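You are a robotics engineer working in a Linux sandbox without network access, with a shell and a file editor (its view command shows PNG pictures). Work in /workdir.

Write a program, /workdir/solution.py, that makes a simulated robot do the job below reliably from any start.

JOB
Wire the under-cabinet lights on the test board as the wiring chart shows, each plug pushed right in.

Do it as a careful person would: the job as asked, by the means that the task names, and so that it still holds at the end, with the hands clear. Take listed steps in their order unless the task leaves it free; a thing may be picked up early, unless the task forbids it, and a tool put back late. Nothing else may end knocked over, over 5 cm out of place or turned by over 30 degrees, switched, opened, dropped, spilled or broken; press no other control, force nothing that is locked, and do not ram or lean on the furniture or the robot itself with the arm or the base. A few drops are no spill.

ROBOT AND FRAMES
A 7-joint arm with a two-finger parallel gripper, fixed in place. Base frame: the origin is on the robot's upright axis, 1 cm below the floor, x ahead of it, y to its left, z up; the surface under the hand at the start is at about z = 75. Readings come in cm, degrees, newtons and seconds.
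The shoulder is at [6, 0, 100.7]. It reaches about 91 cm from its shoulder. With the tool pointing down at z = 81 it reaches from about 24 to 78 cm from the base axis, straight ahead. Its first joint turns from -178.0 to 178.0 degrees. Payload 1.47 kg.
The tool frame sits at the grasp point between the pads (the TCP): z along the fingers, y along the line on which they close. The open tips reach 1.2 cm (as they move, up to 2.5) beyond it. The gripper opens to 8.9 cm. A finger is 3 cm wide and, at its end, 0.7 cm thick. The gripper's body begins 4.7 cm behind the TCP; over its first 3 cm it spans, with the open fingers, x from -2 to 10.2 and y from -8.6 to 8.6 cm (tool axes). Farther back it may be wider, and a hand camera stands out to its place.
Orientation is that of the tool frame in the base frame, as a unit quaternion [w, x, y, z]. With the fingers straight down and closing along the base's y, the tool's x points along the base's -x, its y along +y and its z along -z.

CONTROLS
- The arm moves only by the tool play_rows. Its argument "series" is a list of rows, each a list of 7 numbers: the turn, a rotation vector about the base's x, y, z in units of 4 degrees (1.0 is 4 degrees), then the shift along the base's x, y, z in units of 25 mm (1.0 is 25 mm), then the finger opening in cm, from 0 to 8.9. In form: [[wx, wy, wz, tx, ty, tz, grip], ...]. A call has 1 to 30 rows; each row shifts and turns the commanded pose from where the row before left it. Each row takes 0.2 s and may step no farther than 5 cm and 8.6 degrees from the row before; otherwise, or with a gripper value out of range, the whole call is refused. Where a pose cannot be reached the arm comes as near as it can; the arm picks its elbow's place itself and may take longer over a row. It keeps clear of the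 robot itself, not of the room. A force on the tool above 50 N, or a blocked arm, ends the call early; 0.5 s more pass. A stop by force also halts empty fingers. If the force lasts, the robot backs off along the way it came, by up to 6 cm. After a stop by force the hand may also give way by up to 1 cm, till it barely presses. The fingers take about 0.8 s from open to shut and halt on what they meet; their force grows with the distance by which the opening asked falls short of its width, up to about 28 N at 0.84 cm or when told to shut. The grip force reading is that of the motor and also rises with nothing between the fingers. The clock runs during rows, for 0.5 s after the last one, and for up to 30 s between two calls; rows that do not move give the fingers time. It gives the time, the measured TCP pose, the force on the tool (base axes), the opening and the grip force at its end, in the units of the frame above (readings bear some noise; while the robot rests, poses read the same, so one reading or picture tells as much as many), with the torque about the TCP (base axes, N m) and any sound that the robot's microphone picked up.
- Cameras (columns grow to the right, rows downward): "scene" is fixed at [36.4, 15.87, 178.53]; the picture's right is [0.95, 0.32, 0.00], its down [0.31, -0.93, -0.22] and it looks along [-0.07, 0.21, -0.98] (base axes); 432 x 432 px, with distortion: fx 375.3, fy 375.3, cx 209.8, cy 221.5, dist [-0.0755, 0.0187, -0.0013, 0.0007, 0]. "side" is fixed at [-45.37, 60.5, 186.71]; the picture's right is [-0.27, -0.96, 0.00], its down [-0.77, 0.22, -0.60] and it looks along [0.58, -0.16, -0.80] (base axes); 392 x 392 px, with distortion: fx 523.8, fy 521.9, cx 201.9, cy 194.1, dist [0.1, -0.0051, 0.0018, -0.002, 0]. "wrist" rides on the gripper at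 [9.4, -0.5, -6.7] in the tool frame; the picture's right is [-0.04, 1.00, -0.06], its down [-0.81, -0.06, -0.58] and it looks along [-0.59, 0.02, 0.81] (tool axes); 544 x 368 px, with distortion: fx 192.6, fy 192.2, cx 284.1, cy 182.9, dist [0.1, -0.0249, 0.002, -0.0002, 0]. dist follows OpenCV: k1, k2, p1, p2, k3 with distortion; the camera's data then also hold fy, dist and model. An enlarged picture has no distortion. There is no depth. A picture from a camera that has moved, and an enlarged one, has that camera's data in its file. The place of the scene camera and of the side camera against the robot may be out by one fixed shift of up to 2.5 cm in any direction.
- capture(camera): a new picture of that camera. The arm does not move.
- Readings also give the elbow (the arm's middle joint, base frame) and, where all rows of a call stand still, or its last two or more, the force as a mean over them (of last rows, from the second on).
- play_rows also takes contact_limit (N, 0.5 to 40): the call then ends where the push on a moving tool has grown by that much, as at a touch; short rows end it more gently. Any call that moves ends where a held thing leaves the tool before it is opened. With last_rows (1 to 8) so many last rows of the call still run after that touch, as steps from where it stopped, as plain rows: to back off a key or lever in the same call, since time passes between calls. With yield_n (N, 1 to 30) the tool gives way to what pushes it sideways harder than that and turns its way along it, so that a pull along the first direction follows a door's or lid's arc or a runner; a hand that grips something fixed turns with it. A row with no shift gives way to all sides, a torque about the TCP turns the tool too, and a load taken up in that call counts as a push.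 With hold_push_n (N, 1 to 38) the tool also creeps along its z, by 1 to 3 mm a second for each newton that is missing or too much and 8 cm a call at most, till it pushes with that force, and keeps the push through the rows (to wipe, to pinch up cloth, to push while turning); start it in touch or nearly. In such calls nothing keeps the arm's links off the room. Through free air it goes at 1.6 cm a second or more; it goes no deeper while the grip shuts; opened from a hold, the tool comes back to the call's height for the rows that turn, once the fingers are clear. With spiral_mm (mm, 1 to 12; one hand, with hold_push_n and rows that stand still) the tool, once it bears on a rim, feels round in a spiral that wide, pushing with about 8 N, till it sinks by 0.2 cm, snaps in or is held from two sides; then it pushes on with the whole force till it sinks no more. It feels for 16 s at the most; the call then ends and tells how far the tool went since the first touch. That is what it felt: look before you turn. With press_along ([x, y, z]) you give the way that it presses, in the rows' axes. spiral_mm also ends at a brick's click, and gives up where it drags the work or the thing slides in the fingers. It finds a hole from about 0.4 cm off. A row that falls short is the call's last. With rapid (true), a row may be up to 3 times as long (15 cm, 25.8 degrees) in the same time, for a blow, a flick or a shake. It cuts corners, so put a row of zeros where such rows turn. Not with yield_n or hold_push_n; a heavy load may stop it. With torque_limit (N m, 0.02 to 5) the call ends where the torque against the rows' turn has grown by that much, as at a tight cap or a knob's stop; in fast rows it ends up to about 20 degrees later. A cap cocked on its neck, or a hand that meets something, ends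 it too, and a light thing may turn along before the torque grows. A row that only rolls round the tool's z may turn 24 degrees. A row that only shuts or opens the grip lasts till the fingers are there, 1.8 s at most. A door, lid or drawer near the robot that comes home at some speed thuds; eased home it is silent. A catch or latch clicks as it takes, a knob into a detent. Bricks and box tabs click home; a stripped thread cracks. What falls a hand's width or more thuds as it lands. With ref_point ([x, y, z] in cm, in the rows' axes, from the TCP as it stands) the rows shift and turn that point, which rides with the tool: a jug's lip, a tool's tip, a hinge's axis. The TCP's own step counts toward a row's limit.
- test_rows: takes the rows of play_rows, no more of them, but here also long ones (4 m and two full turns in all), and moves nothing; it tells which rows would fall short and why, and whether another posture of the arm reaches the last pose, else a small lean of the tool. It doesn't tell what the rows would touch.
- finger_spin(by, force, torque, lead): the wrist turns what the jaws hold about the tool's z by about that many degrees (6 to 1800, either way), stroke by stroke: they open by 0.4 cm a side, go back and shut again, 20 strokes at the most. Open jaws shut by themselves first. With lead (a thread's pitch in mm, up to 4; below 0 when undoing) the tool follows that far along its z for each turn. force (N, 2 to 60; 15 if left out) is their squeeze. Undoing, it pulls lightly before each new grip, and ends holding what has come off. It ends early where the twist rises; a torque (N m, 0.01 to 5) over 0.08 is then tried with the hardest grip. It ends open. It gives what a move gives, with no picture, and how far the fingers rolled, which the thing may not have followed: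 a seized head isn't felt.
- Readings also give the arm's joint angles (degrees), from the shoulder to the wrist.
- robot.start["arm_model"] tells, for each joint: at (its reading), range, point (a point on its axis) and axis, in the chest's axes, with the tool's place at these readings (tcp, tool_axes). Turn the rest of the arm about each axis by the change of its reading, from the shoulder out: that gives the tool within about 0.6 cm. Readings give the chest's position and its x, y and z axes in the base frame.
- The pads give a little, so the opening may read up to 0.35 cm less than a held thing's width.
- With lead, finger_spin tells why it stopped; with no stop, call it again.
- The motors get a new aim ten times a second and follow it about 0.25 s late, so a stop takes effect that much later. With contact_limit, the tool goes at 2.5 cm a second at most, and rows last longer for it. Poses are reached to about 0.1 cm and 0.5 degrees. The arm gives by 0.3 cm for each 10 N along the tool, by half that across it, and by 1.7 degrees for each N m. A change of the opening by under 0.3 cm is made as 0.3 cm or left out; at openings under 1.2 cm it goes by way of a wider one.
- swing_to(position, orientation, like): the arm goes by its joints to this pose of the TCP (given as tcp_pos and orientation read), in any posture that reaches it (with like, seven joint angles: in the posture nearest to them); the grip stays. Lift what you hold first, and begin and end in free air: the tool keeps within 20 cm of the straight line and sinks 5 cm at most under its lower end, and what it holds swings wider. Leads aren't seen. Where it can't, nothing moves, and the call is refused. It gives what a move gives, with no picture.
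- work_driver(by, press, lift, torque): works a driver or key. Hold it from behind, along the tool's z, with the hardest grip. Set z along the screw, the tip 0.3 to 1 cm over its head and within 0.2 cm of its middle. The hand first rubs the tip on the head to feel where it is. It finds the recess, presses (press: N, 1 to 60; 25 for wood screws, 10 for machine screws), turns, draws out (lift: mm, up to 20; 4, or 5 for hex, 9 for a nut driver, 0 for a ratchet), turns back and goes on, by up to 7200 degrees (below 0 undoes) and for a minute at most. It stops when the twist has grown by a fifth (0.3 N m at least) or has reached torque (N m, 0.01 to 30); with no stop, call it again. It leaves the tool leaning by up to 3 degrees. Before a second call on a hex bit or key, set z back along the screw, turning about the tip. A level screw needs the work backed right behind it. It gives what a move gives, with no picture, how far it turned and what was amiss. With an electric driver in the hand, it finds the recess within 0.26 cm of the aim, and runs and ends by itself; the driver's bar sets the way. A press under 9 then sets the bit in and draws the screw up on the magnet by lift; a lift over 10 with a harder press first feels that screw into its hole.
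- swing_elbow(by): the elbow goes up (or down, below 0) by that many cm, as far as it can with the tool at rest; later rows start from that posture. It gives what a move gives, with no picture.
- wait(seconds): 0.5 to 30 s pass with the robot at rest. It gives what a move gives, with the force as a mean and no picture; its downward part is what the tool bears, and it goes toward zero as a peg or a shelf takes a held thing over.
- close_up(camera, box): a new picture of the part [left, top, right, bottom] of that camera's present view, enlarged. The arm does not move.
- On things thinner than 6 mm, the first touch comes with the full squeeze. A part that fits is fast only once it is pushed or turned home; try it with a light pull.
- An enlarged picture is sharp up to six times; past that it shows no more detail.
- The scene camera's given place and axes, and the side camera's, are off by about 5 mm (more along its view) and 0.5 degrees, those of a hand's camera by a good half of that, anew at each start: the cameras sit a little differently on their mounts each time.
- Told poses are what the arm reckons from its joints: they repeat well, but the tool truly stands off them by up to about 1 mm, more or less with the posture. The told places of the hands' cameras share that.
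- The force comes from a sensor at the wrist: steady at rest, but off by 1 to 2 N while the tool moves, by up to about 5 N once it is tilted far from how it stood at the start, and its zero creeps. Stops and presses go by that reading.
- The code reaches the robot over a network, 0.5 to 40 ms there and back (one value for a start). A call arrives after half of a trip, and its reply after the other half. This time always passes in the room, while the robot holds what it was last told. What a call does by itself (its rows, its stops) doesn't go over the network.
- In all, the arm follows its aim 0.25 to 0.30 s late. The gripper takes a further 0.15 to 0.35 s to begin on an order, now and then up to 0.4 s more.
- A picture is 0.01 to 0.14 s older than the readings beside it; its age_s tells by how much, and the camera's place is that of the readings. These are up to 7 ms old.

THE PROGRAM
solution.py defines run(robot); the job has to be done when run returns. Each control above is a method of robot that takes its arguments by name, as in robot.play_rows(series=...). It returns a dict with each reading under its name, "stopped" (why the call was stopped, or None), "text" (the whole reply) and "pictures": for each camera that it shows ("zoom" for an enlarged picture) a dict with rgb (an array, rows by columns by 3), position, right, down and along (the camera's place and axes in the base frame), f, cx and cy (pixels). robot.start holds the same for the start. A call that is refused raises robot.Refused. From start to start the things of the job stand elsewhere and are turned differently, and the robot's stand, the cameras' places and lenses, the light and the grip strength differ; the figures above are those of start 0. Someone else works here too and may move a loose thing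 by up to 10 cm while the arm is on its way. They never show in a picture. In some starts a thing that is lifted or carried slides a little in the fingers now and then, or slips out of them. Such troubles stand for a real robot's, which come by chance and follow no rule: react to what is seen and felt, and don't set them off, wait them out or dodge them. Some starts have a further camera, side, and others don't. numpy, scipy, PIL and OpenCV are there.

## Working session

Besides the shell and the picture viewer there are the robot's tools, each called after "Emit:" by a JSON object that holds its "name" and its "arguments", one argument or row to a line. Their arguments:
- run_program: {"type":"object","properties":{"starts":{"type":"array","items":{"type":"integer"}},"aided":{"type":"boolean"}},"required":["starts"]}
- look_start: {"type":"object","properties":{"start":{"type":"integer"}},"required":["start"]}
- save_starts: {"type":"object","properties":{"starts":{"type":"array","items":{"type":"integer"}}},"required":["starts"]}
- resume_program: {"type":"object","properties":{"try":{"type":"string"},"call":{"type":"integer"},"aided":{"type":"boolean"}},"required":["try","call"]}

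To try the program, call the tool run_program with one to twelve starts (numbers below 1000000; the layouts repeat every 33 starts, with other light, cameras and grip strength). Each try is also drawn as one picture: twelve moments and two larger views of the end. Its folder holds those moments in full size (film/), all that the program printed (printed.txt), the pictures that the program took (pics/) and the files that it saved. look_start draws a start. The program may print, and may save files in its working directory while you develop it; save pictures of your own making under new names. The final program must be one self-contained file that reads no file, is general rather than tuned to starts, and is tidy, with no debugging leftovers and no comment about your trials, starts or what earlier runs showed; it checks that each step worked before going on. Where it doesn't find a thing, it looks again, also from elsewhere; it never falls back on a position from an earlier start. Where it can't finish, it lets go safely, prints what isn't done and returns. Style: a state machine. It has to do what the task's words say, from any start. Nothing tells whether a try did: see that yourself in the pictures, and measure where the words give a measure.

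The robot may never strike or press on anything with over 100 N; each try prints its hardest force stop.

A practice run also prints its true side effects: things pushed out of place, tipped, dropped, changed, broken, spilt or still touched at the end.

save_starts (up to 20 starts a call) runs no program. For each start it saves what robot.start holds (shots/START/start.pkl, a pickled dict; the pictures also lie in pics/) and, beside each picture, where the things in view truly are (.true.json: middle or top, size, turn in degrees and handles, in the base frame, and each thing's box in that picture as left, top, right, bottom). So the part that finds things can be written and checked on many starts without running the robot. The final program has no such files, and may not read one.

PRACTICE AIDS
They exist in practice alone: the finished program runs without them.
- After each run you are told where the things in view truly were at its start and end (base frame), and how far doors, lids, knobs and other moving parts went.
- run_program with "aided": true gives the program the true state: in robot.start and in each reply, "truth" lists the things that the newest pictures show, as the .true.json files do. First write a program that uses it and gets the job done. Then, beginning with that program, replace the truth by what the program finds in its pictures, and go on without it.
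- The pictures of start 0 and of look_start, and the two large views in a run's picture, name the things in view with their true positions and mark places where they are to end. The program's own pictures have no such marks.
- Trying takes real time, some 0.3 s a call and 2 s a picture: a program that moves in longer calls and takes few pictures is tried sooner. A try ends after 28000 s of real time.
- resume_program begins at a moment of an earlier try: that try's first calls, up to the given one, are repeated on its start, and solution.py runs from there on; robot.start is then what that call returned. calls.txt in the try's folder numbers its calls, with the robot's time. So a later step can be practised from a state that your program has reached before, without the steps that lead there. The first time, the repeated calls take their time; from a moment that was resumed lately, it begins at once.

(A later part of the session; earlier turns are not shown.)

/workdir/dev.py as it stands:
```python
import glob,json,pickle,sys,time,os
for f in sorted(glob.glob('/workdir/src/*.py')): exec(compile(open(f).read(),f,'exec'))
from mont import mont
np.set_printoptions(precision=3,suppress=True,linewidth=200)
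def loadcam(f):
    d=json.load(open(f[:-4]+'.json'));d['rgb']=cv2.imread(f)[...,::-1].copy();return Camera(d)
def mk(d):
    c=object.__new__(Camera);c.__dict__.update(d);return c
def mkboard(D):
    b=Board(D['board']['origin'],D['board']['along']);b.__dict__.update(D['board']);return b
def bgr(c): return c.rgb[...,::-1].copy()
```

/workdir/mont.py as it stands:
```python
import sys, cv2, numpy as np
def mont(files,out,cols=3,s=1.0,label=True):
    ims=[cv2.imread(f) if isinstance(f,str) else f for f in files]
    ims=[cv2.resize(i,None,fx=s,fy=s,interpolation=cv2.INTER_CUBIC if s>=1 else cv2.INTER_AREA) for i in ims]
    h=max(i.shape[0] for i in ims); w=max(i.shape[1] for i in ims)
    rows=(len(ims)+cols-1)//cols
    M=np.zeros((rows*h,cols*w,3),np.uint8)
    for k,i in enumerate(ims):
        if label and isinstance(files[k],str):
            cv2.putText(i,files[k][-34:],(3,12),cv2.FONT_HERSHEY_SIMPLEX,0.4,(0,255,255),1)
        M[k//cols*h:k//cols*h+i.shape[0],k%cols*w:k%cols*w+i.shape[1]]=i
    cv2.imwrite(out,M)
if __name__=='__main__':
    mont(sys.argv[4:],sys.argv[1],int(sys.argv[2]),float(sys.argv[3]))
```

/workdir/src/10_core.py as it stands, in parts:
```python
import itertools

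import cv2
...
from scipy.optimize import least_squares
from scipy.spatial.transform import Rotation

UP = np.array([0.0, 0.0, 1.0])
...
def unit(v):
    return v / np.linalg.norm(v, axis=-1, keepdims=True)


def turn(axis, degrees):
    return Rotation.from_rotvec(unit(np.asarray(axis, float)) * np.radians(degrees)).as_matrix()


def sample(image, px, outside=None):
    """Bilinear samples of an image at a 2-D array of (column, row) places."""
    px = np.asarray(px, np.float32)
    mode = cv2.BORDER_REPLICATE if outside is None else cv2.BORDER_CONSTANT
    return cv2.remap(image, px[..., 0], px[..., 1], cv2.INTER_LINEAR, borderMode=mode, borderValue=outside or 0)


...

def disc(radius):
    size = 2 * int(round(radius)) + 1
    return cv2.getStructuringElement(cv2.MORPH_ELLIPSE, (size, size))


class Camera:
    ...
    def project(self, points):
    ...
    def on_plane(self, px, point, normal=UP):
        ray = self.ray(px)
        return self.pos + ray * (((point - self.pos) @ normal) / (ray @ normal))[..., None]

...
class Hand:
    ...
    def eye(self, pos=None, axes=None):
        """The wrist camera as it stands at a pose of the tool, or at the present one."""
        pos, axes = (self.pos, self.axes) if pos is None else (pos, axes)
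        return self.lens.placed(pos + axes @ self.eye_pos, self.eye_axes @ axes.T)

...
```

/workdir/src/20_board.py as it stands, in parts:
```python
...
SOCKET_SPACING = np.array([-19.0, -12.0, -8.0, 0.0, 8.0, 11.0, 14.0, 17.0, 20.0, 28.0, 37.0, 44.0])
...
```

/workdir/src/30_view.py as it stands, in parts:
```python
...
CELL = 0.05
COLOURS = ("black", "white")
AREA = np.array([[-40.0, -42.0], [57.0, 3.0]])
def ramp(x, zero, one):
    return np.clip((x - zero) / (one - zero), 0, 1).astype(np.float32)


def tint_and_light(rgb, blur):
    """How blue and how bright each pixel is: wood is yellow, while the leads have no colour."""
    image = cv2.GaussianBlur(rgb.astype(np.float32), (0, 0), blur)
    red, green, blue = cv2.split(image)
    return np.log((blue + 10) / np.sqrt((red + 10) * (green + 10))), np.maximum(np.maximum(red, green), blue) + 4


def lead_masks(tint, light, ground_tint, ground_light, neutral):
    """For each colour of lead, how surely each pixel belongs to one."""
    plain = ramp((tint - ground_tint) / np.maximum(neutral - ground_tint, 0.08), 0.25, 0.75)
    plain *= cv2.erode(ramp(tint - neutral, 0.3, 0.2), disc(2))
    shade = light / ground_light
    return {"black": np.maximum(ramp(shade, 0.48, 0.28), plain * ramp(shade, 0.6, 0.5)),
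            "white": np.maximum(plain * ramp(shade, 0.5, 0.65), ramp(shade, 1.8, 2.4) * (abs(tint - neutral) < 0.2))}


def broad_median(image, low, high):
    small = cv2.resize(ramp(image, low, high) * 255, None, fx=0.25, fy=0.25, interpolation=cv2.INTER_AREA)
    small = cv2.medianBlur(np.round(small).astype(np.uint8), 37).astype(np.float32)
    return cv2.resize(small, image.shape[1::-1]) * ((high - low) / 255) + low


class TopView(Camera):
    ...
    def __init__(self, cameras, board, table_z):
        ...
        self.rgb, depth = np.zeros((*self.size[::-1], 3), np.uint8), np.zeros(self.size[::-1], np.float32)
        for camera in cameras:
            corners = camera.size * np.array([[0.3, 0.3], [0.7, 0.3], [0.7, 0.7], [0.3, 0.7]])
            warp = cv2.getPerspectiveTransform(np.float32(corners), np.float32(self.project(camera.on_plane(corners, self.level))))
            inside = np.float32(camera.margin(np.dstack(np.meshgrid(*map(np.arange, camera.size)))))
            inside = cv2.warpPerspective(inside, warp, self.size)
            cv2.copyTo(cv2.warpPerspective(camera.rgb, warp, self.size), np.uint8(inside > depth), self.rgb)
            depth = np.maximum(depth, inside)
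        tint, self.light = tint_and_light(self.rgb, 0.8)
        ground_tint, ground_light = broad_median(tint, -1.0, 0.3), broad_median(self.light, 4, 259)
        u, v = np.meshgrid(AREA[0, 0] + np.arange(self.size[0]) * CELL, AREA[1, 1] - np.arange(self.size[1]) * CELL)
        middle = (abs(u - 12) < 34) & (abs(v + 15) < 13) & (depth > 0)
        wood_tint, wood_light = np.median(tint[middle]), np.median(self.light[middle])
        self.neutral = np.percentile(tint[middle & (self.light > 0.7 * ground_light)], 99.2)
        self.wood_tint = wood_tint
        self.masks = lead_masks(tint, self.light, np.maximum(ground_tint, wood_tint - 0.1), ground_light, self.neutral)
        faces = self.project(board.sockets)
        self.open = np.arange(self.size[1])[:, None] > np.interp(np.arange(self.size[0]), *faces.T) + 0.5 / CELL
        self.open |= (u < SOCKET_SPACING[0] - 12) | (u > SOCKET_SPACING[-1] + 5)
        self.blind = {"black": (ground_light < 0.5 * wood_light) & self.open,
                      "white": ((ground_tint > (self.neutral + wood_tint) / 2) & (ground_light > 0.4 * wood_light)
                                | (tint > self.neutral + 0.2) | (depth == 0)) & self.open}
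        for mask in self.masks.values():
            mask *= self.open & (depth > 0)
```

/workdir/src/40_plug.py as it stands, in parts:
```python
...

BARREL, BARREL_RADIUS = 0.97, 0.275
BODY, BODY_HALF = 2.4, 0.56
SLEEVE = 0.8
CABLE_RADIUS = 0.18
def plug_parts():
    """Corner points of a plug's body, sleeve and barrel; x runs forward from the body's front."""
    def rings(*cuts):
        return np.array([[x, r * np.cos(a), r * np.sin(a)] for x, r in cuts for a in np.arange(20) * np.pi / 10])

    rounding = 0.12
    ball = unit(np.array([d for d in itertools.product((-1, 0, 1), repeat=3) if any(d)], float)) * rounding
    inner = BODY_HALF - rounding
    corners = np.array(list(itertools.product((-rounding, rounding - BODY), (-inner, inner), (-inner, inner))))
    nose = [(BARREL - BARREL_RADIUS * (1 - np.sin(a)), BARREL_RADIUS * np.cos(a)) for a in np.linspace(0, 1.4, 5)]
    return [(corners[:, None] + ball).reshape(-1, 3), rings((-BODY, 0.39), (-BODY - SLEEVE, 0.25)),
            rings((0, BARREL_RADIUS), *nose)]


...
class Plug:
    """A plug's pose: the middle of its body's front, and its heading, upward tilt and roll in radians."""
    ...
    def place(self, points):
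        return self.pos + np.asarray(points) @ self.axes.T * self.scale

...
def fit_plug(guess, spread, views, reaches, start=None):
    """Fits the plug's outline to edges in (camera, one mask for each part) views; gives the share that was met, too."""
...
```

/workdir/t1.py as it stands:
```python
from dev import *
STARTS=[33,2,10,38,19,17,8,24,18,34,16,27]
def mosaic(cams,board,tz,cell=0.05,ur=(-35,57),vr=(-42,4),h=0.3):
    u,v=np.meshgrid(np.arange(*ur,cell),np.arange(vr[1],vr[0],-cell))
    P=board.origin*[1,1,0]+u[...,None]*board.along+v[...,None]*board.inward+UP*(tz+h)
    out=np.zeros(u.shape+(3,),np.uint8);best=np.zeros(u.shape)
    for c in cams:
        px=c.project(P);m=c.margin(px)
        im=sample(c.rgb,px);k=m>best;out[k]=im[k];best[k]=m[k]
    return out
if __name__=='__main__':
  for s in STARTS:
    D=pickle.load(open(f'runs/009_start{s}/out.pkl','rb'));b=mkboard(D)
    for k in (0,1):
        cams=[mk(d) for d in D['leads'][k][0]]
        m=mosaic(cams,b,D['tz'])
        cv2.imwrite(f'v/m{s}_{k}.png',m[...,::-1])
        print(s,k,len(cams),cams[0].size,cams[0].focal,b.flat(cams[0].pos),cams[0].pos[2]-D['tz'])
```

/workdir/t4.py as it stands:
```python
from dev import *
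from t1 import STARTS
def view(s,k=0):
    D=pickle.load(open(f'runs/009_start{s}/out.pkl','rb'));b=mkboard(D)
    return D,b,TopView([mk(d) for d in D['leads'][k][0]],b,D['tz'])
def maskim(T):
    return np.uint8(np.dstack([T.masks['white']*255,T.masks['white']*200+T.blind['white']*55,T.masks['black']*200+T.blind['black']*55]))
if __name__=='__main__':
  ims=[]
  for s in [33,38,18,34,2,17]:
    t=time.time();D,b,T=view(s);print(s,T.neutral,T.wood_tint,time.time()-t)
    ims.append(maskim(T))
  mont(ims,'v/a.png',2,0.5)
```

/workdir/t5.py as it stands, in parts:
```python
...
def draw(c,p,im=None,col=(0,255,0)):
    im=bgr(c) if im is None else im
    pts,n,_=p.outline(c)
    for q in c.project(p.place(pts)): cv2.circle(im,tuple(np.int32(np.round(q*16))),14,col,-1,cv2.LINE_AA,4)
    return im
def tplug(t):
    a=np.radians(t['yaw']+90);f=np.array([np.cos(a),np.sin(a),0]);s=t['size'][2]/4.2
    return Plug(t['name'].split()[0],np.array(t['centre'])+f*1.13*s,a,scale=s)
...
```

```bash
cd /workdir && cat > t7.py <<'E'
import dev
from dev import *
A=pickle.load(open('fits.pkl','rb'))
A=[(Plug(c,n[:3],*n[3:]),[(mk(d),m) for d,m in v]) for c,n,v in A if c=='white'];A=[a for i,a in enumerate(A) if i not in (3,)][::2]
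def parts(B,H,ro,r1,r2,S):
    def rings(*cuts):
        return np.array([[x, r * np.cos(a), r * np.sin(a)] for x, r in cuts for a in np.arange(20) * np.pi / 10])
    ball = unit(np.array([d for d in itertools.product((-1, 0, 1), repeat=3) if any(d)], float)) * ro
    i=H-ro
    corners = np.array(list(itertools.product((-ro, ro - B), (-i,i), (-i,i))))
    return [(corners[:, None] + ball).reshape(-1, 3), rings((-B, r1), (-B - S, r2)),PLUG_PARTS[2]]
def ev(x):
    dev.PLUG_PARTS[:]=parts(*x)
    r=[fit_plug(p,[1,1,1,.5,.3,1,.05],v,[.1,.08,.08]) for p,v in A]
    return np.mean([a[1] for a in r]),r
x=np.array([2.4,.56,.12,.39,.25,.8]);best=ev(x)[0]
for it in range(3):
  for k,st in ((1,.01),(2,.02),(3,.02),(4,.02),(5,.04)):
    for sg in (1,-1):
        while True:
            y=x.copy();y[k]+=sg*st;e=ev(y)[0]
            if e>best:best,x=e,y
            else:break
  print(x,best)
for p,s in ev(x)[1]:print(round(s,2),np.degrees([p.tilt,p.roll]).round(1),round(p.scale,3))
from t5 import draw
r=ev(x)[1]
mont([draw(c,r[k][0])[20:320,180:380] for k in (0,7) for c,m in A[k][1]],'v/a.png',6,1.6)
E
python3 t7.py
```

```text
[2.4  0.52 0.12 0.37 0.21 0.8 ] 0.7820334704726686
[2.4  0.51 0.12 0.37 0.21 0.76] 0.790323953164645
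[2.4  0.51 0.12 0.37 0.21 0.76] 0.790323953164645
0.8 [-6.7 -1.5] 1.077
0.79 [-0.2 -2.1] 1.085
0.87 [-2.7  1.1] 1.124
0.72 [0.4 8.9] 1.02
0.72 [-2.3  2.2] 1.122
0.75 [-0.4  2.6] 1.11
0.82 [-0.6  2.2] 1.111
0.84 [-0.5 -0.4] 1.109
0.72 [0.8 8.6] 1.048
0.85 [-0.3  0.1] 1.076
0.79 [-2.  -2.6] 1.135
0.8 [-1.9 -0. ] 1.044
```

View /workdir/v/a.png

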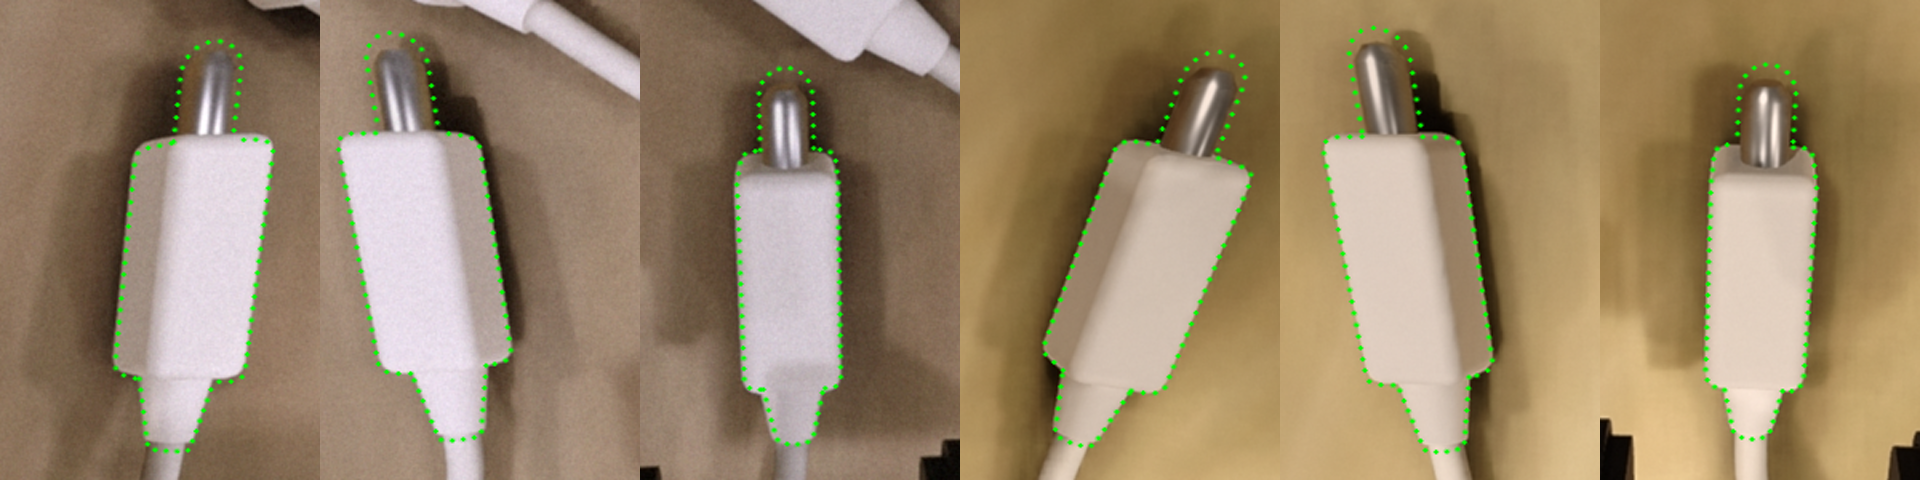

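```bash
cd /workdir && python3 - <<'E'
import re
s=open('src/40_plug.py').read()
s=s.replace("0.97, 0.275","0.9, 0.275").replace("2.4, 0.56","2.55, 0.55").replace("SLEEVE = 0.8","SLEEVE = 0.78").replace("(-BODY - SLEEVE, 0.25)","(-BODY - SLEEVE, 0.225)")
s+='''def patch(xs, ys):
    return np.array([[x, y, 0] for x in xs for y in ys])


def find_plugs(view, colour, scale, seated):
    """The loose plugs of one colour in a top view, each with a score, the surest first."""
    mask = view.masks[colour]
    loose = (mask > 0.35) & view.table
    for plug in seated:
        loose &= cv2.dilate(plug.cover(view), disc(1)) == 0
    places = np.argwhere(cv2.erode(np.uint8(loose), disc(0.36 / CELL))[::3, ::3])[:8000, ::-1] * 3
    if not len(places):
        return []
    inside = np.vstack([patch(np.linspace(-1.1, 1.1, 7), (-0.4, 0, 0.4)), patch((-1.5, -1.8, -2.1, -2.4), (0,))])
    around = np.vstack([patch((-1, -0.5, 0, 0.5, 1), (-1.1, -0.8, 0.8, 1.1)), patch((-2.3, -1.8, 1.6, 2.0), (-0.5, 0.5))])
    angles = np.radians(np.arange(0, 360, 7.5))
    scores = []
    for angle in angles:
        spin = turn(UP, np.degrees(angle)).T[:, :2] * scale / CELL
        scores.append(2 * sample(mask, places[:, None] + inside @ spin).mean(1) - sample(mask, places[:, None] + around @ spin).mean(1))
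    scores, found = np.array(scores), []
    while scores.max() > 1.25 and len(found) < 80:
        turn_index, index = np.unravel_index(scores.argmax(), scores.shape)
        angle = angles[turn_index]
        scores[np.ix_(np.cos(angles - angle) > 0.8, np.linalg.norm(places - places[index], axis=1) < 0.8 / CELL)] = 0
        heading = np.array([np.cos(angle), np.sin(angle), 0]) @ view.axes
        middle = view.on_plane(places[index], view.level + UP * 0.4)
        guess = Plug(colour, middle + heading * BODY / 2 * scale, np.arctan2(heading[1], heading[0]), scale=scale)
        plug, share = fit_plug(guess, [0.5, 0.5, 0.01, 0.3, 0.01, 0.1, 0.02], [(view, [mask, mask])], [0.35, 0.25, 0.16])
        body, barrel, sleeve = (np.log(sample(view.light, view.project(plug.place(patch(xs, (-0.15, 0, 0.15))))[None]))
                                for xs in (np.linspace(-2.2, -0.4, 5), np.linspace(0.3, 0.8, 5), np.linspace(-3.3, -2.8, 5)))
        metal = np.subtract(*(np.minimum(abs(x - np.median(body)), 0.4).mean() for x in (barrel, sleeve)))
        filled = sample(mask, view.project(plug.place(inside - [BODY / 2, 0, 0]))[None]).mean()
        found.append((share + 0.6 * metal + 1.5 * (filled - 1), plug))
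    plugs, taken = [], np.zeros(mask.shape, bool)
    for score, plug in sorted(found, key=lambda f: -f[0]):
        cover = plug.cover(view) > 0
        if score > 0.3 and taken[cover].mean() < 0.4:
            plugs.append((score, plug))
            taken |= cover
    return plugs


'''
open('src/40_plug.py','w').write(s)
s=open('src/30_view.py').read()
a=s.index("        tint, self.light = tint_and_light(self.rgb, 0.8)")
s=s[:a]+'''        u, v = np.meshgrid(AREA[0, 0] + np.arange(self.size[0]) * CELL, AREA[1, 1] - np.arange(self.size[1]) * CELL)
        faces = np.interp(np.arange(self.size[0]), *self.project(board.sockets).T)
        self.shown = (np.arange(self.size[1])[:, None] > faces + 0.5 / CELL) | (u < SOCKET_SPACING[0] - 12)
        self.sort_pixels(u, v, depth > 0)

    def sort_pixels(self, u, v, seen):
        """Finds the table's edges and the leads: by their colour on the table, and as thin lines beyond it."""
        tint, self.light = tint_and_light(self.rgb, 0.8)
        ground_tint, ground_light = broad_median(tint, -1.0, 0.3), broad_median(self.light, 4, 259)
        rows, columns = abs(v[:, 0] + 15) < 12, abs(u[0] - 12) < 32
        middle = rows[:, None] & columns & seen
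        wood_tint, wood_light = np.median(tint[middle]), np.median(self.light[middle])
        self.neutral = np.percentile(tint[middle & (self.light > 0.7 * ground_light)], 99.2)
        bare = (abs(tint - self.neutral) > 0.4 * (self.neutral - wood_tint)) & (self.light > 0.62 * wood_light)
        gaps_u, gaps_v = u[0, bare[rows].mean(0) < 0.2], v[bare[:, columns].mean(1) < 0.35, 0]
        wide = np.convolve(bare[rows].mean(0) < 0.2, np.ones(5), "same") == 5
        gaps_u = u[0, wide]
        self.edges = (gaps_u[gaps_u < -25].max(initial=AREA[0, 0]) + 0.2, gaps_u[gaps_u > 45].min(initial=AREA[1, 0]) - 0.3,
                      gaps_v[gaps_v < -25].max(initial=AREA[0, 1]) + 0.3)
        self.table = (u > self.edges[0]) & (u < self.edges[1]) & (v > self.edges[2]) & self.shown & seen
        masks = lead_masks(tint, self.light, np.maximum(ground_tint, wood_tint - 0.1), ground_light, self.neutral)
        lines = {"black": ramp(cv2.morphologyEx(self.light, cv2.MORPH_CLOSE, disc(6)) / self.light, 1.3, 2.0),
                 "white": ramp(self.light / cv2.morphologyEx(self.light, cv2.MORPH_OPEN, disc(6)), 1.15, 1.5)
                 * ramp(self.light / wood_light, 0.45, 0.65)}
        self.masks = {colour: np.where(self.table, masks[colour], lines[colour]) * self.shown for colour in COLOURS}
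        self.tape = cv2.dilate(np.uint8(tint > self.neutral + 0.25), disc(3)) > 0


'''
s=s.replace('''"white": np.maximum(plain * ramp(shade, 0.5, 0.65), ramp(shade, 1.8, 2.4) * (abs(tint - neutral) < 0.2))}''','''"white": plain * ramp(shade, 0.5, 0.65)}''').replace("0.08), 0.25, 0.75)","0.08), 0.22, 0.65)")
s=s.replace('''        gaps_u, gaps_v = u[0, bare[rows].mean(0) < 0.2], v[bare[:, columns].mean(1) < 0.35, 0]
        wide = np.convolve(bare[rows].mean(0) < 0.2, np.ones(5), "same") == 5
        gaps_u = u[0, wide]
''','''        gaps_u = u[0, ndi.maximum_filter1d(bare[rows].mean(0), 5) < 0.2]
        gaps_v = v[bare[:, columns].mean(1) < 0.35, 0]
''')
open('src/30_view.py','w').write(s)
E
cat > t8.py <<'E'
from dev import *
from t4 import *
from t5 import draw,tplug
ims=[]
for s in STARTS:
    D,b,T=view(s);t0=time.time()
    tr=[tplug(t) for t in D['truth'] if 'plug' in t['name']]
    im=bgr(T);print(s,np.round(T.edges,1),end=' ')
    for col in COLOURS:
        P=find_plugs(T,col,1.03,[])
        err=[min((np.linalg.norm((p.pos-t.pos)[:2]),np.degrees(np.arccos(p.heading@t.heading))) for _,p in P) for t in tr if t.colour==col]
        print(np.round([x[0] for x in P],2),np.max(err,0).round(1),end=' ')
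        for _,p in P: draw(T,p,im)
    print(round(time.time()-t0,1))
E
python3 t8.py
```

```text
33 [-33.4  51.3 -31.6] [0.9  0.82 0.71 0.7 ] [0.4 0.8] [1.14 1.13 1.12 1.12 1.09 1.09 1.08 1.07] [0.2 1. ] 1.2
2 [-34.5  50.9 -31.3] [0.94 0.88 0.83 0.73] [0.3 0.9] [1.12 1.11 1.11 1.1  1.1  1.1  1.09 0.8 ] [0.4 3.3] 1.2
10 [-33.2  51.2 -31.2] [0.9  0.88 0.87 0.82] [0.2 0.6] [1.12 1.09 1.09 1.08 1.07 1.07 1.06 1.02] [0.1 1.9] 0.9
38 [-34.2  51.1 -31.4] [0.91 0.86 0.85 0.83] [0.3 0.2] [1.13 1.1  1.09 1.08 1.07 1.01 0.98 0.58] [0.2 0.4] 1.2
19 [-34.2  51.  -31.2] [0.88 0.82 0.76 0.74] [0.1 1.5] [1.08 1.08 1.07 1.06 1.05 1.03 1.03 0.98] [0.2 1.1] 0.9
17 [-33.6  51.6 -31.4] [0.99 0.89 0.63 0.59] [0.1 2.8] [1.11 1.1  1.08 1.08 1.06 1.06 1.05 0.83] [0.3 3. ] 0.9
8 [-33.8  52.  -31.3] [0.96 0.92 0.87 0.84] [0.1 0.8] [1.12 1.11 1.08 1.08 1.08 1.07 1.06 1.06] [0.1 0.8] 1.0
24 [-33.8  51.1 -31.2] [0.93 0.91 0.91 0.87] [0.2 0.5] [1.16 1.11 1.1  1.1  1.09 1.09 1.08 1.05] [0.2 0.6] 0.8
18 [-33.8  51.3 -31.4] [0.93 0.91 0.88 0.84] [0.3 0.5] [1.12 1.12 1.11 1.11 1.11 1.06 1.04 1.01] [0.1 0.7] 0.9
34 [-34.4  50.9 -31.4] [0.87 0.87 0.77 0.74] [0.2 0.7] [1.14 1.14 1.12 1.12 1.11 1.08 1.07 1.03] [0.1 0.7] 0.9
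16 [-33.4  51.3 -31.3] [0.9  0.87 0.79 0.61] [0.1 0.6] [1.12 1.09 1.08 1.06 1.04 1.03 1.01 1.  ] [0.2 1.6] 1.0
27 [-33.6  51.1 -31.4] [0.88 0.87 0.86 0.85] [0.3 0.9] [1.11 1.1  1.1  1.1  1.09 1.08 1.06 1.06] [0.1 2.1] 0.8
```

```bash
cd /workdir && python3 - <<'E'
s=open('src/10_core.py').read()
s=s.replace("import itertools\n","import heapq\nimport itertools\n").replace("from scipy.spatial.transform","from scipy.sparse.csgraph import dijkstra\nfrom scipy.spatial import cKDTree\nfrom scipy.spatial.transform")
s=s.replace('''def disc(radius):''','''def run_along(line):
    """The distance along a polyline to each of its points."""
    return np.append(0, np.cumsum(np.linalg.norm(np.diff(line, axis=0), axis=1)))


def points_at(line, distances):
    return np.column_stack([np.interp(distances, run_along(line), column) for column in np.transpose(line)])


def evenly(line, spacing):
    length = run_along(line)[-1]
    return points_at(line, np.linspace(0, length, int(length / spacing) + 2))


def wrapped(angle):
    return (angle + np.pi) % (2 * np.pi) - np.pi


def bearing(v):
    return np.arctan2(v[..., 1], v[..., 0])


def disc(radius):''')
open('src/10_core.py','w').write(s)
E
cat > src/50_trace.py <<'E'
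# ---------------------------------------------------------------------------------------------- following the cables

CABLE_LENGTH = 36.0


def cable_pieces(mask, plug_cover):
    """Middle lines, in cm of the top view, of the stretches where a single cable runs by itself."""
    px = np.argwhere((mask > 0.45) & (cv2.dilate(plug_cover, disc(0.4 / CELL)) == 0))[:, ::-1]
    if not len(px):
        return []
    angles = np.arange(36) * np.pi / 18
    spokes = np.column_stack([np.cos(angles), np.sin(angles)])
    ring = np.vstack([sample(mask, part[:, None] + spokes * 0.6 / CELL) for part in np.array_split(px, len(px) // 30000 + 1)])
    filled = ring > 0.4
    lone = ((filled != np.roll(filled, 1, axis=1)).sum(1) == 4) & (np.linalg.norm(filled @ spokes, axis=1) < 0.6 * filled.sum(1))
    lone &= filled.sum(1) < 1.4 * np.median(filled.sum(1))
    image = np.zeros(mask.shape, np.uint8)
    image[px[lone, 1], px[lone, 0]] = 1
    image &= cv2.blur(np.float32(image), (11, 11)) > 0.7 * cv2.blur(np.float32(mask > 0.45), (11, 11))
    labels, _ = ndi.label(image)
    pieces = []
    for label, box in enumerate(ndi.find_objects(labels), 1):
        px = np.argwhere(labels[box] == label)[:, ::-1] + [box[1].start, box[0].start]
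        graph = cKDTree(px).sparse_distance_matrix(cKDTree(px), 2.3)
        bins = (dijkstra(graph, indices=dijkstra(graph, indices=0).argmax()) // 5).astype(int)
        if bins.max() < 5:
            continue
        line = np.column_stack([np.bincount(bins, c) / np.bincount(bins) for c in px.T])[1:-1]
        for _ in range(2):
            across = unit(np.gradient(ndi.gaussian_filter1d(line, 1.0, axis=0, mode="nearest"), axis=0)) @ [[0, -1], [1, 0]]
            profile = sample(mask, line[:, None] + across[:, None] * np.arange(-7, 8)[:, None]) + 1e-3
            line = line + across * (profile @ np.arange(-7, 8) / profile.sum(1))[:, None]
        pieces.append(line * CELL)
    return pieces


def bridges(ends, ways, toll):
    """The cheapest smooth lines between loose ends: {end: {other end: (cost, toll paid, line)}}."""
    stride, stiffness, limit = 0.4, 2.0, 12.0
    turns = np.radians([0, 3, -3, 7, -7, 13, -13, 22, -22, 35, -35])
    source, trail, heading = np.arange(len(ends)), ends[:, None], bearing(ways)
    cost, paid = np.zeros(len(ends)), np.zeros(len(ends))
    cheapest, near, found = np.full(4000037, limit), cKDTree(ends), {end: {} for end in range(len(ends))}
    while len(source) and trail.shape[1] < 60:
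        distance, goal = near.query(trail[:, -1], k=3, distance_upper_bound=0.9)
        i, k = np.nonzero((distance > 0.3) & (distance < 0.9))
        goal, last = goal[i, k], bearing(ends[goal[i, k]] - trail[i, -1])
        total = cost[i] + stiffness / stride * (wrapped(last - heading[i]) ** 2 + wrapped(bearing(-ways[goal]) - last) ** 2)
        order = np.argsort(total)
        for j in order[np.unique((source[i] * len(ends) + goal)[order], return_index=True)[1]]:
            a, b = source[i[j]], goal[j]
            if a != b and total[j] < found[a].get(b, [limit])[0]:
                line = np.vstack([trail[i[j]], ends[b]])
                found[a][b], found[b][a] = (total[j], paid[i[j]], line), (total[j], paid[i[j]], line[::-1])
        headings = heading[:, None] + turns
        places = trail[:, -1:] + stride * np.dstack([np.cos(headings), np.sin(headings)])
        tolls = stride * sample(toll, places / CELL, outside=50)
        costs = (cost[:, None] + tolls + stiffness / stride * turns ** 2).ravel()
        grain = np.where(tolls > 0.35 * stride, 3, 1)
        cells = np.dstack([places / 0.1, wrapped(headings) / 0.09]) // grain[..., None]
        keys = ((cells.astype(int) @ [7919, 1299709, 104729] + source[:, None] * 611953 + grain) % len(cheapest)).ravel()
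        better = np.flatnonzero(costs < cheapest[keys])
        better = better[np.argsort(costs[better])]
        better = better[np.sort(np.unique(keys[better], return_index=True)[1])][:30000]
        cheapest[keys[better]] = costs[better]
        parent = better // len(turns)
        trail = np.concatenate([trail[parent], places.reshape(-1, 1, 2)[better]], axis=1)
        source, heading, cost, paid = source[parent], headings.ravel()[better], costs[better], paid[parent] + tolls.ravel()[better]
    return found


def routes_from(first, plug_count, pieces, links, longest):
    """Ways from one plug over pieces and bridges to others: (cost, other plug, loose ends passed)."""
    lengths = [run_along(piece)[-1] for piece in pieces]
    queue, routes = [(0.0, 0.0, (first,))], []
    for _ in range(4000):
        if not queue:
            break
        cost, length, passed = heapq.heappop(queue)
        for end, (price, _, line) in links[passed[-1]].items():
            reached = length + 0.4 * (len(line) - 0.5)
            if end < plug_count:
                routes.append((cost + price, reached, passed + (end,)))
                continue
            piece, far_end = (end - plug_count) // 2, plug_count + ((end - plug_count) ^ 1)
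            if reached + lengths[piece] < longest and (end not in passed or lengths[piece] < 4):
                heapq.heappush(queue, (cost + price, reached + lengths[piece], passed + (end, far_end)))
    return routes


def smoothed(line, pieces):
    """A smooth cable through a line, and how unlikely the line's kinks make it."""
    points = evenly(line, 0.4)
    weights = np.where(pieces.query(points)[0] < 0.16, 1 / 0.04 ** 2, 1 / 0.15 ** 2)
    second, third = (np.diff(np.eye(len(points)), n, axis=0) for n in (2, 3))
    smooth = np.linalg.solve(np.diag(weights) + 20 * second.T @ second + 2000 * third.T @ third, weights[:, None] * points)
    strain = weights * ((smooth - points) ** 2).sum(1)
    strain[1:-1] += 20 * ((second @ smooth) ** 2).sum(1)
    strain[1:-2] += 2000 * ((third @ smooth) ** 2).sum(1)
    return smooth, np.log1p(ndi.uniform_filter1d(strain, 3) / 2).sum()


def trace(view, colour, plugs, length):
    """Ways in which cables may join these plugs, the likeliest first: (cost, {(plug, plug): cable})."""
    if len(plugs) < 2:
        return [(0.0, {})]
    mask = view.masks[colour]
    other = cv2.dilate(view.masks[COLOURS[colour == "black"]], disc(3)) > 0.4
    cover = np.max([plug.cover(view) for plug in plugs], axis=0)
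    pieces = cable_pieces(mask, cover)
    if not pieces:
        return [(0.0, {})]
    depth = cv2.distanceTransform(np.uint8(mask > 0.45), cv2.DIST_L2, 5) * CELL
    radius = np.median(sample(depth, np.vstack(pieces)[None] / CELL))
    toll = 0.1 + 4 * ramp(mask, 0.6, 0.1) + ramp(depth / radius, 0.8, 0.2) + 1.5 * ramp(depth / radius, 1.3, 1.9)
    toll = np.where(other | view.tape | ~view.table | (cover > 0), np.minimum(toll, 0.5), toll)
    cv2.polylines(toll, [np.int32(piece[1:-1] / CELL) for piece in pieces], False, 12.0, 7)
    stubs = [view.project([plug.at(-BODY), plug.at(-BODY - SLEEVE)]) * CELL for plug in plugs]
    stubs = np.array(stubs + [stub for piece in pieces for stub in (piece[[2, 0]], piece[[-3, -1]])])
    links = bridges(stubs[:, 1], unit(stubs[:, 1] - stubs[:, 0]), toll)
    table, sure_points = np.float32(view.table), cKDTree(np.vstack(pieces))
    worth = np.array([run_along(piece)[-1] * (0.2 + 0.8 * sample(table, piece[None] / CELL).mean()) for piece in pieces])

    def cable(passed):
        parts = [links[a][b][2] if i % 2 == 0 else pieces[(a - len(plugs)) // 2][::b - a]
                 for i, (a, b) in enumerate(zip(passed, passed[1:]))]
        line, kinks = smoothed(np.vstack(parts), sure_points)
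        run = run_along(line)
        rise = sum((plugs[i].at(-BODY - SLEEVE)[2] - view.level[2]) * (1 + np.cos(np.pi * ramp(s, 0, 7))) / 2
                   for i, s in ((passed[0], run), (passed[-1], run[-1] - run)))
        points = view.on_plane(line / CELL, view.level + rise[:, None] * UP)
        slack = 0.35 + 0.1 * (rise[0] + rise[-1]) + 0.06 * (1 - sample(table, line[None] / CELL)).sum()
        misfit = 3 * np.log1p(((run_along(points)[-1] - length) / slack) ** 2 / 5)
        return kinks + misfit + sum(links[a][b][1] for a, b in zip(passed[::2], passed[1::2])), points

    states = [(0.0, {}, frozenset(), np.zeros(len(pieces)))]
    for first in range(len(plugs)):
        routes = [r for r in routes_from(first, len(plugs), pieces, links, length + 5) if r[2][-1] > first and r[1] > length - 10]
        routes.sort(key=lambda r: r[0] + abs(r[1] - length))
        choices = [(passed[-1], np.bincount((np.array(passed[1:-1:2], int) - len(plugs)) // 2, minlength=len(pieces)), *cable(passed))
                   for _, _, passed in routes[:60]]
        grown = []
        for cost, cables, joined, used in states:
            grown.append((cost + (0 if first in joined else 12), cables, joined | {first}, used))
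            grown += [(cost + price, {**cables, (first, last): points}, joined | {first, last}, used + uses)
                      for last, uses, price, points in choices if not joined & {first, last}]
        totals = [cost + worth @ abs(used - 1) + 4 * (len(plugs) - len(joined)) * 0 for cost, _, joined, used in grown]
        ranking = np.argsort(totals)[:400]
        states = [grown[i] for i in ranking]
    pairings = {}
    for i in ranking:
        pairings.setdefault(frozenset(grown[i][1]), (totals[i], grown[i][1]))
    return list(pairings.values())


E
cat > t9.py <<'E'
from dev import *
from t4 import *
from t5 import draw,tplug
COLS=[(0,0,255),(0,200,0),(255,0,0),(255,0,255),(0,200,255),(255,255,0)]
def truepairs(truth):
    return [(tplug(truth[i+1]),tplug(truth[i+2])) for i in range(len(truth)-2) if 'plug' not in truth[i]['name'] and 'plug' in truth[i+1]['name'] and 'plug' in truth[i+2]['name']]
if __name__=='__main__':
  ims=[]
  for s in STARTS:
    D,b,T=view(s);im=bgr(T);tp=truepairs(D['truth']);sc=tp[0][0].scale
    for col in COLOURS:
        P=[p for _,p in find_plugs(T,col,sc,[])];t0=time.time()
        H=trace(T,col,P,36*sc)
        near=lambda t:int(np.argmin([np.linalg.norm(p.pos-t.pos) for p in P]))
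        ok=all(tuple(sorted((near(a),near(c)))) in H[0][1] for a,c in tp if a.colour==col)
        print(s,col,ok,np.round([h[0] for h in H[:4]],1),round(sc,3),round(np.median([p.scale for p in P]),3),np.round([run_along(c)[-1] for c in H[0][1].values()],2),round(time.time()-t0,1))
        for k,c in enumerate(H[0][1].values()): cv2.polylines(im,[np.int32(T.project(c))],False,COLS[k],2)
    ims.append(im)
  mont(ims[:6],'v/a.png',2,0.5)
E
python3 t9.py
```

```text
33 black True [22.8 50.5 66.6 94.4] 1.0 0.994 [36.06 35.17] 4.2
33 white True [34.5 34.8 46.4 53.5] 1.0 1.009 [36.21 37.14 35.15 37.03] 1.6
2 black True [31.5 54.  69.2 83.7] 1.024 1.02 [35.89 35.28] 3.4
2 white True [32.3 44.7 44.8 70.4] 1.024 1.027 [36.81 36.01 35.22 37.02] 0.9
10 black True [ 37.3  78.6  81.7 123.1] 1.071 1.064 [35.01 35.82] 3.4
10 white True [52.8 90.8 92.5 94. ] 1.071 1.074 [36.87 36.05 35.27 36.49] 0.8
38 black True [23.4 44.5 69.3 72.2] 1.0 0.997 [35.18 36.26] 3.0
38 white True [24.1 64.3 66.8 74.1] 1.0 1.001 [36.96 36.09 35.27 36.97] 2.5
19 black True [34.5 39.6 71.7 76.1] 1.071 1.067 [35.23 36.16] 3.2
19 white True [59.3 60.3 63.7 74.3] 1.071 1.076 [36.91 35.4  36.96 36.29] 1.3
17 black True [ 45.9  70.4  88.  112.5] 1.048 1.051 [35.99 35.17] 3.8
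17 white True [33.  48.6 64.5 78. ] 1.048 1.05 [36.28 35.37 37.05 37.22] 2.1
8 black True [26.9 57.4 72.1 75.5] 1.048 1.045 [36.14 35.23] 3.5
8 white True [38.5 39.9 43.9 43.9] 1.048 1.055 [36.06 35.33 36.9  36.96] 1.0
24 black True [31.7 39.9 72.3 74.7] 1.048 1.038 [35.98 34.96] 2.9
24 white True [36.4 42.1 46.  75.3] 1.048 1.05 [36.92 36.81 36.09 35.46] 1.3
18 black True [ 34.6  75.2  85.2 125.7] 1.048 1.044 [35.98 35.09] 3.2
18 white True [33.5 80.8 84.9 87.8] 1.048 1.049 [36.24 35.39 37.   37.14] 0.7
34 black True [23.1 29.4 46.8 58.7] 1.024 1.017 [34.95 35.91] 2.9
34 white True [26.6 73.4 79.9 80.2] 1.024 1.028 [36.9  36.11 37.1  35.18] 0.8
16 black True [31.8 40.7 48.  68.4] 1.048 1.042 [36.34 35.14] 2.9
16 white True [49.  75.3 77.7 83.9] 1.048 1.055 [36.2  38.66 35.44 37.17] 1.4
27 black True [28.7 30.9 62.2 66.2] 1.0 0.997 [34.77 36.02] 3.2
27 white True [25.7 74.6 75.6 75.8] 1.0 0.999 [36.26 35.59 37.01 37.12] 1.6
```

```bash
cd /workdir && cat > t10.py <<'E'
from dev import *
ims=[]
for s,(x,y) in ((33,(990,480)),(19,(1140,480)),(19,(1290,410)),(8,(1020,500)),(27,(435,430)),(34,(420,600))):
    m=cv2.imread(f'v/m{s}_0.png');ims.append(m[y-110:y+110,x-55:x+55])
mont(ims,'v/a.png',6,2.8)
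E
python3 t10.py
```

```text
(no output)
```

View /workdir/v/a.png

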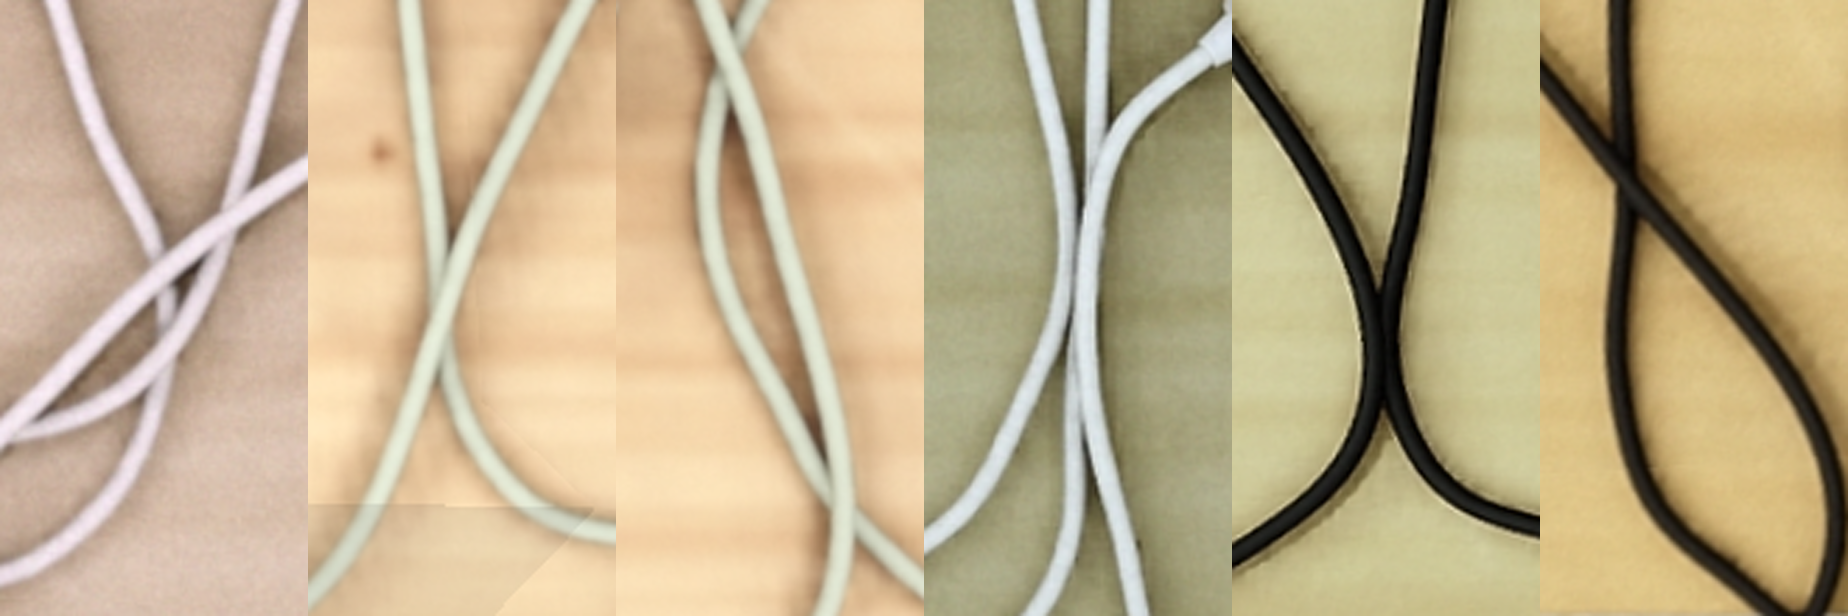

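```bash
cd /workdir && cat > t11.py <<'E'
from dev import *
ims=[]
for s in (33,38,34):
    D=pickle.load(open(f'runs/009_start{s}/out.pkl','rb'))
    L=[cv2.resize(bgr(mk(d)),None,fx=.5,fy=.5) for d in D['labels']]
    ims+=[bgr(mk(D['chart'])),bgr(mk(D['over'])),np.vstack([np.hstack([l[:180,:270] for l in L[:2]]),np.hstack([l[:180,:270] for l in L[2:]])])]
mont(ims,'v/a.png',3,1)
E
python3 t11.py
```

```text
(no output)
```

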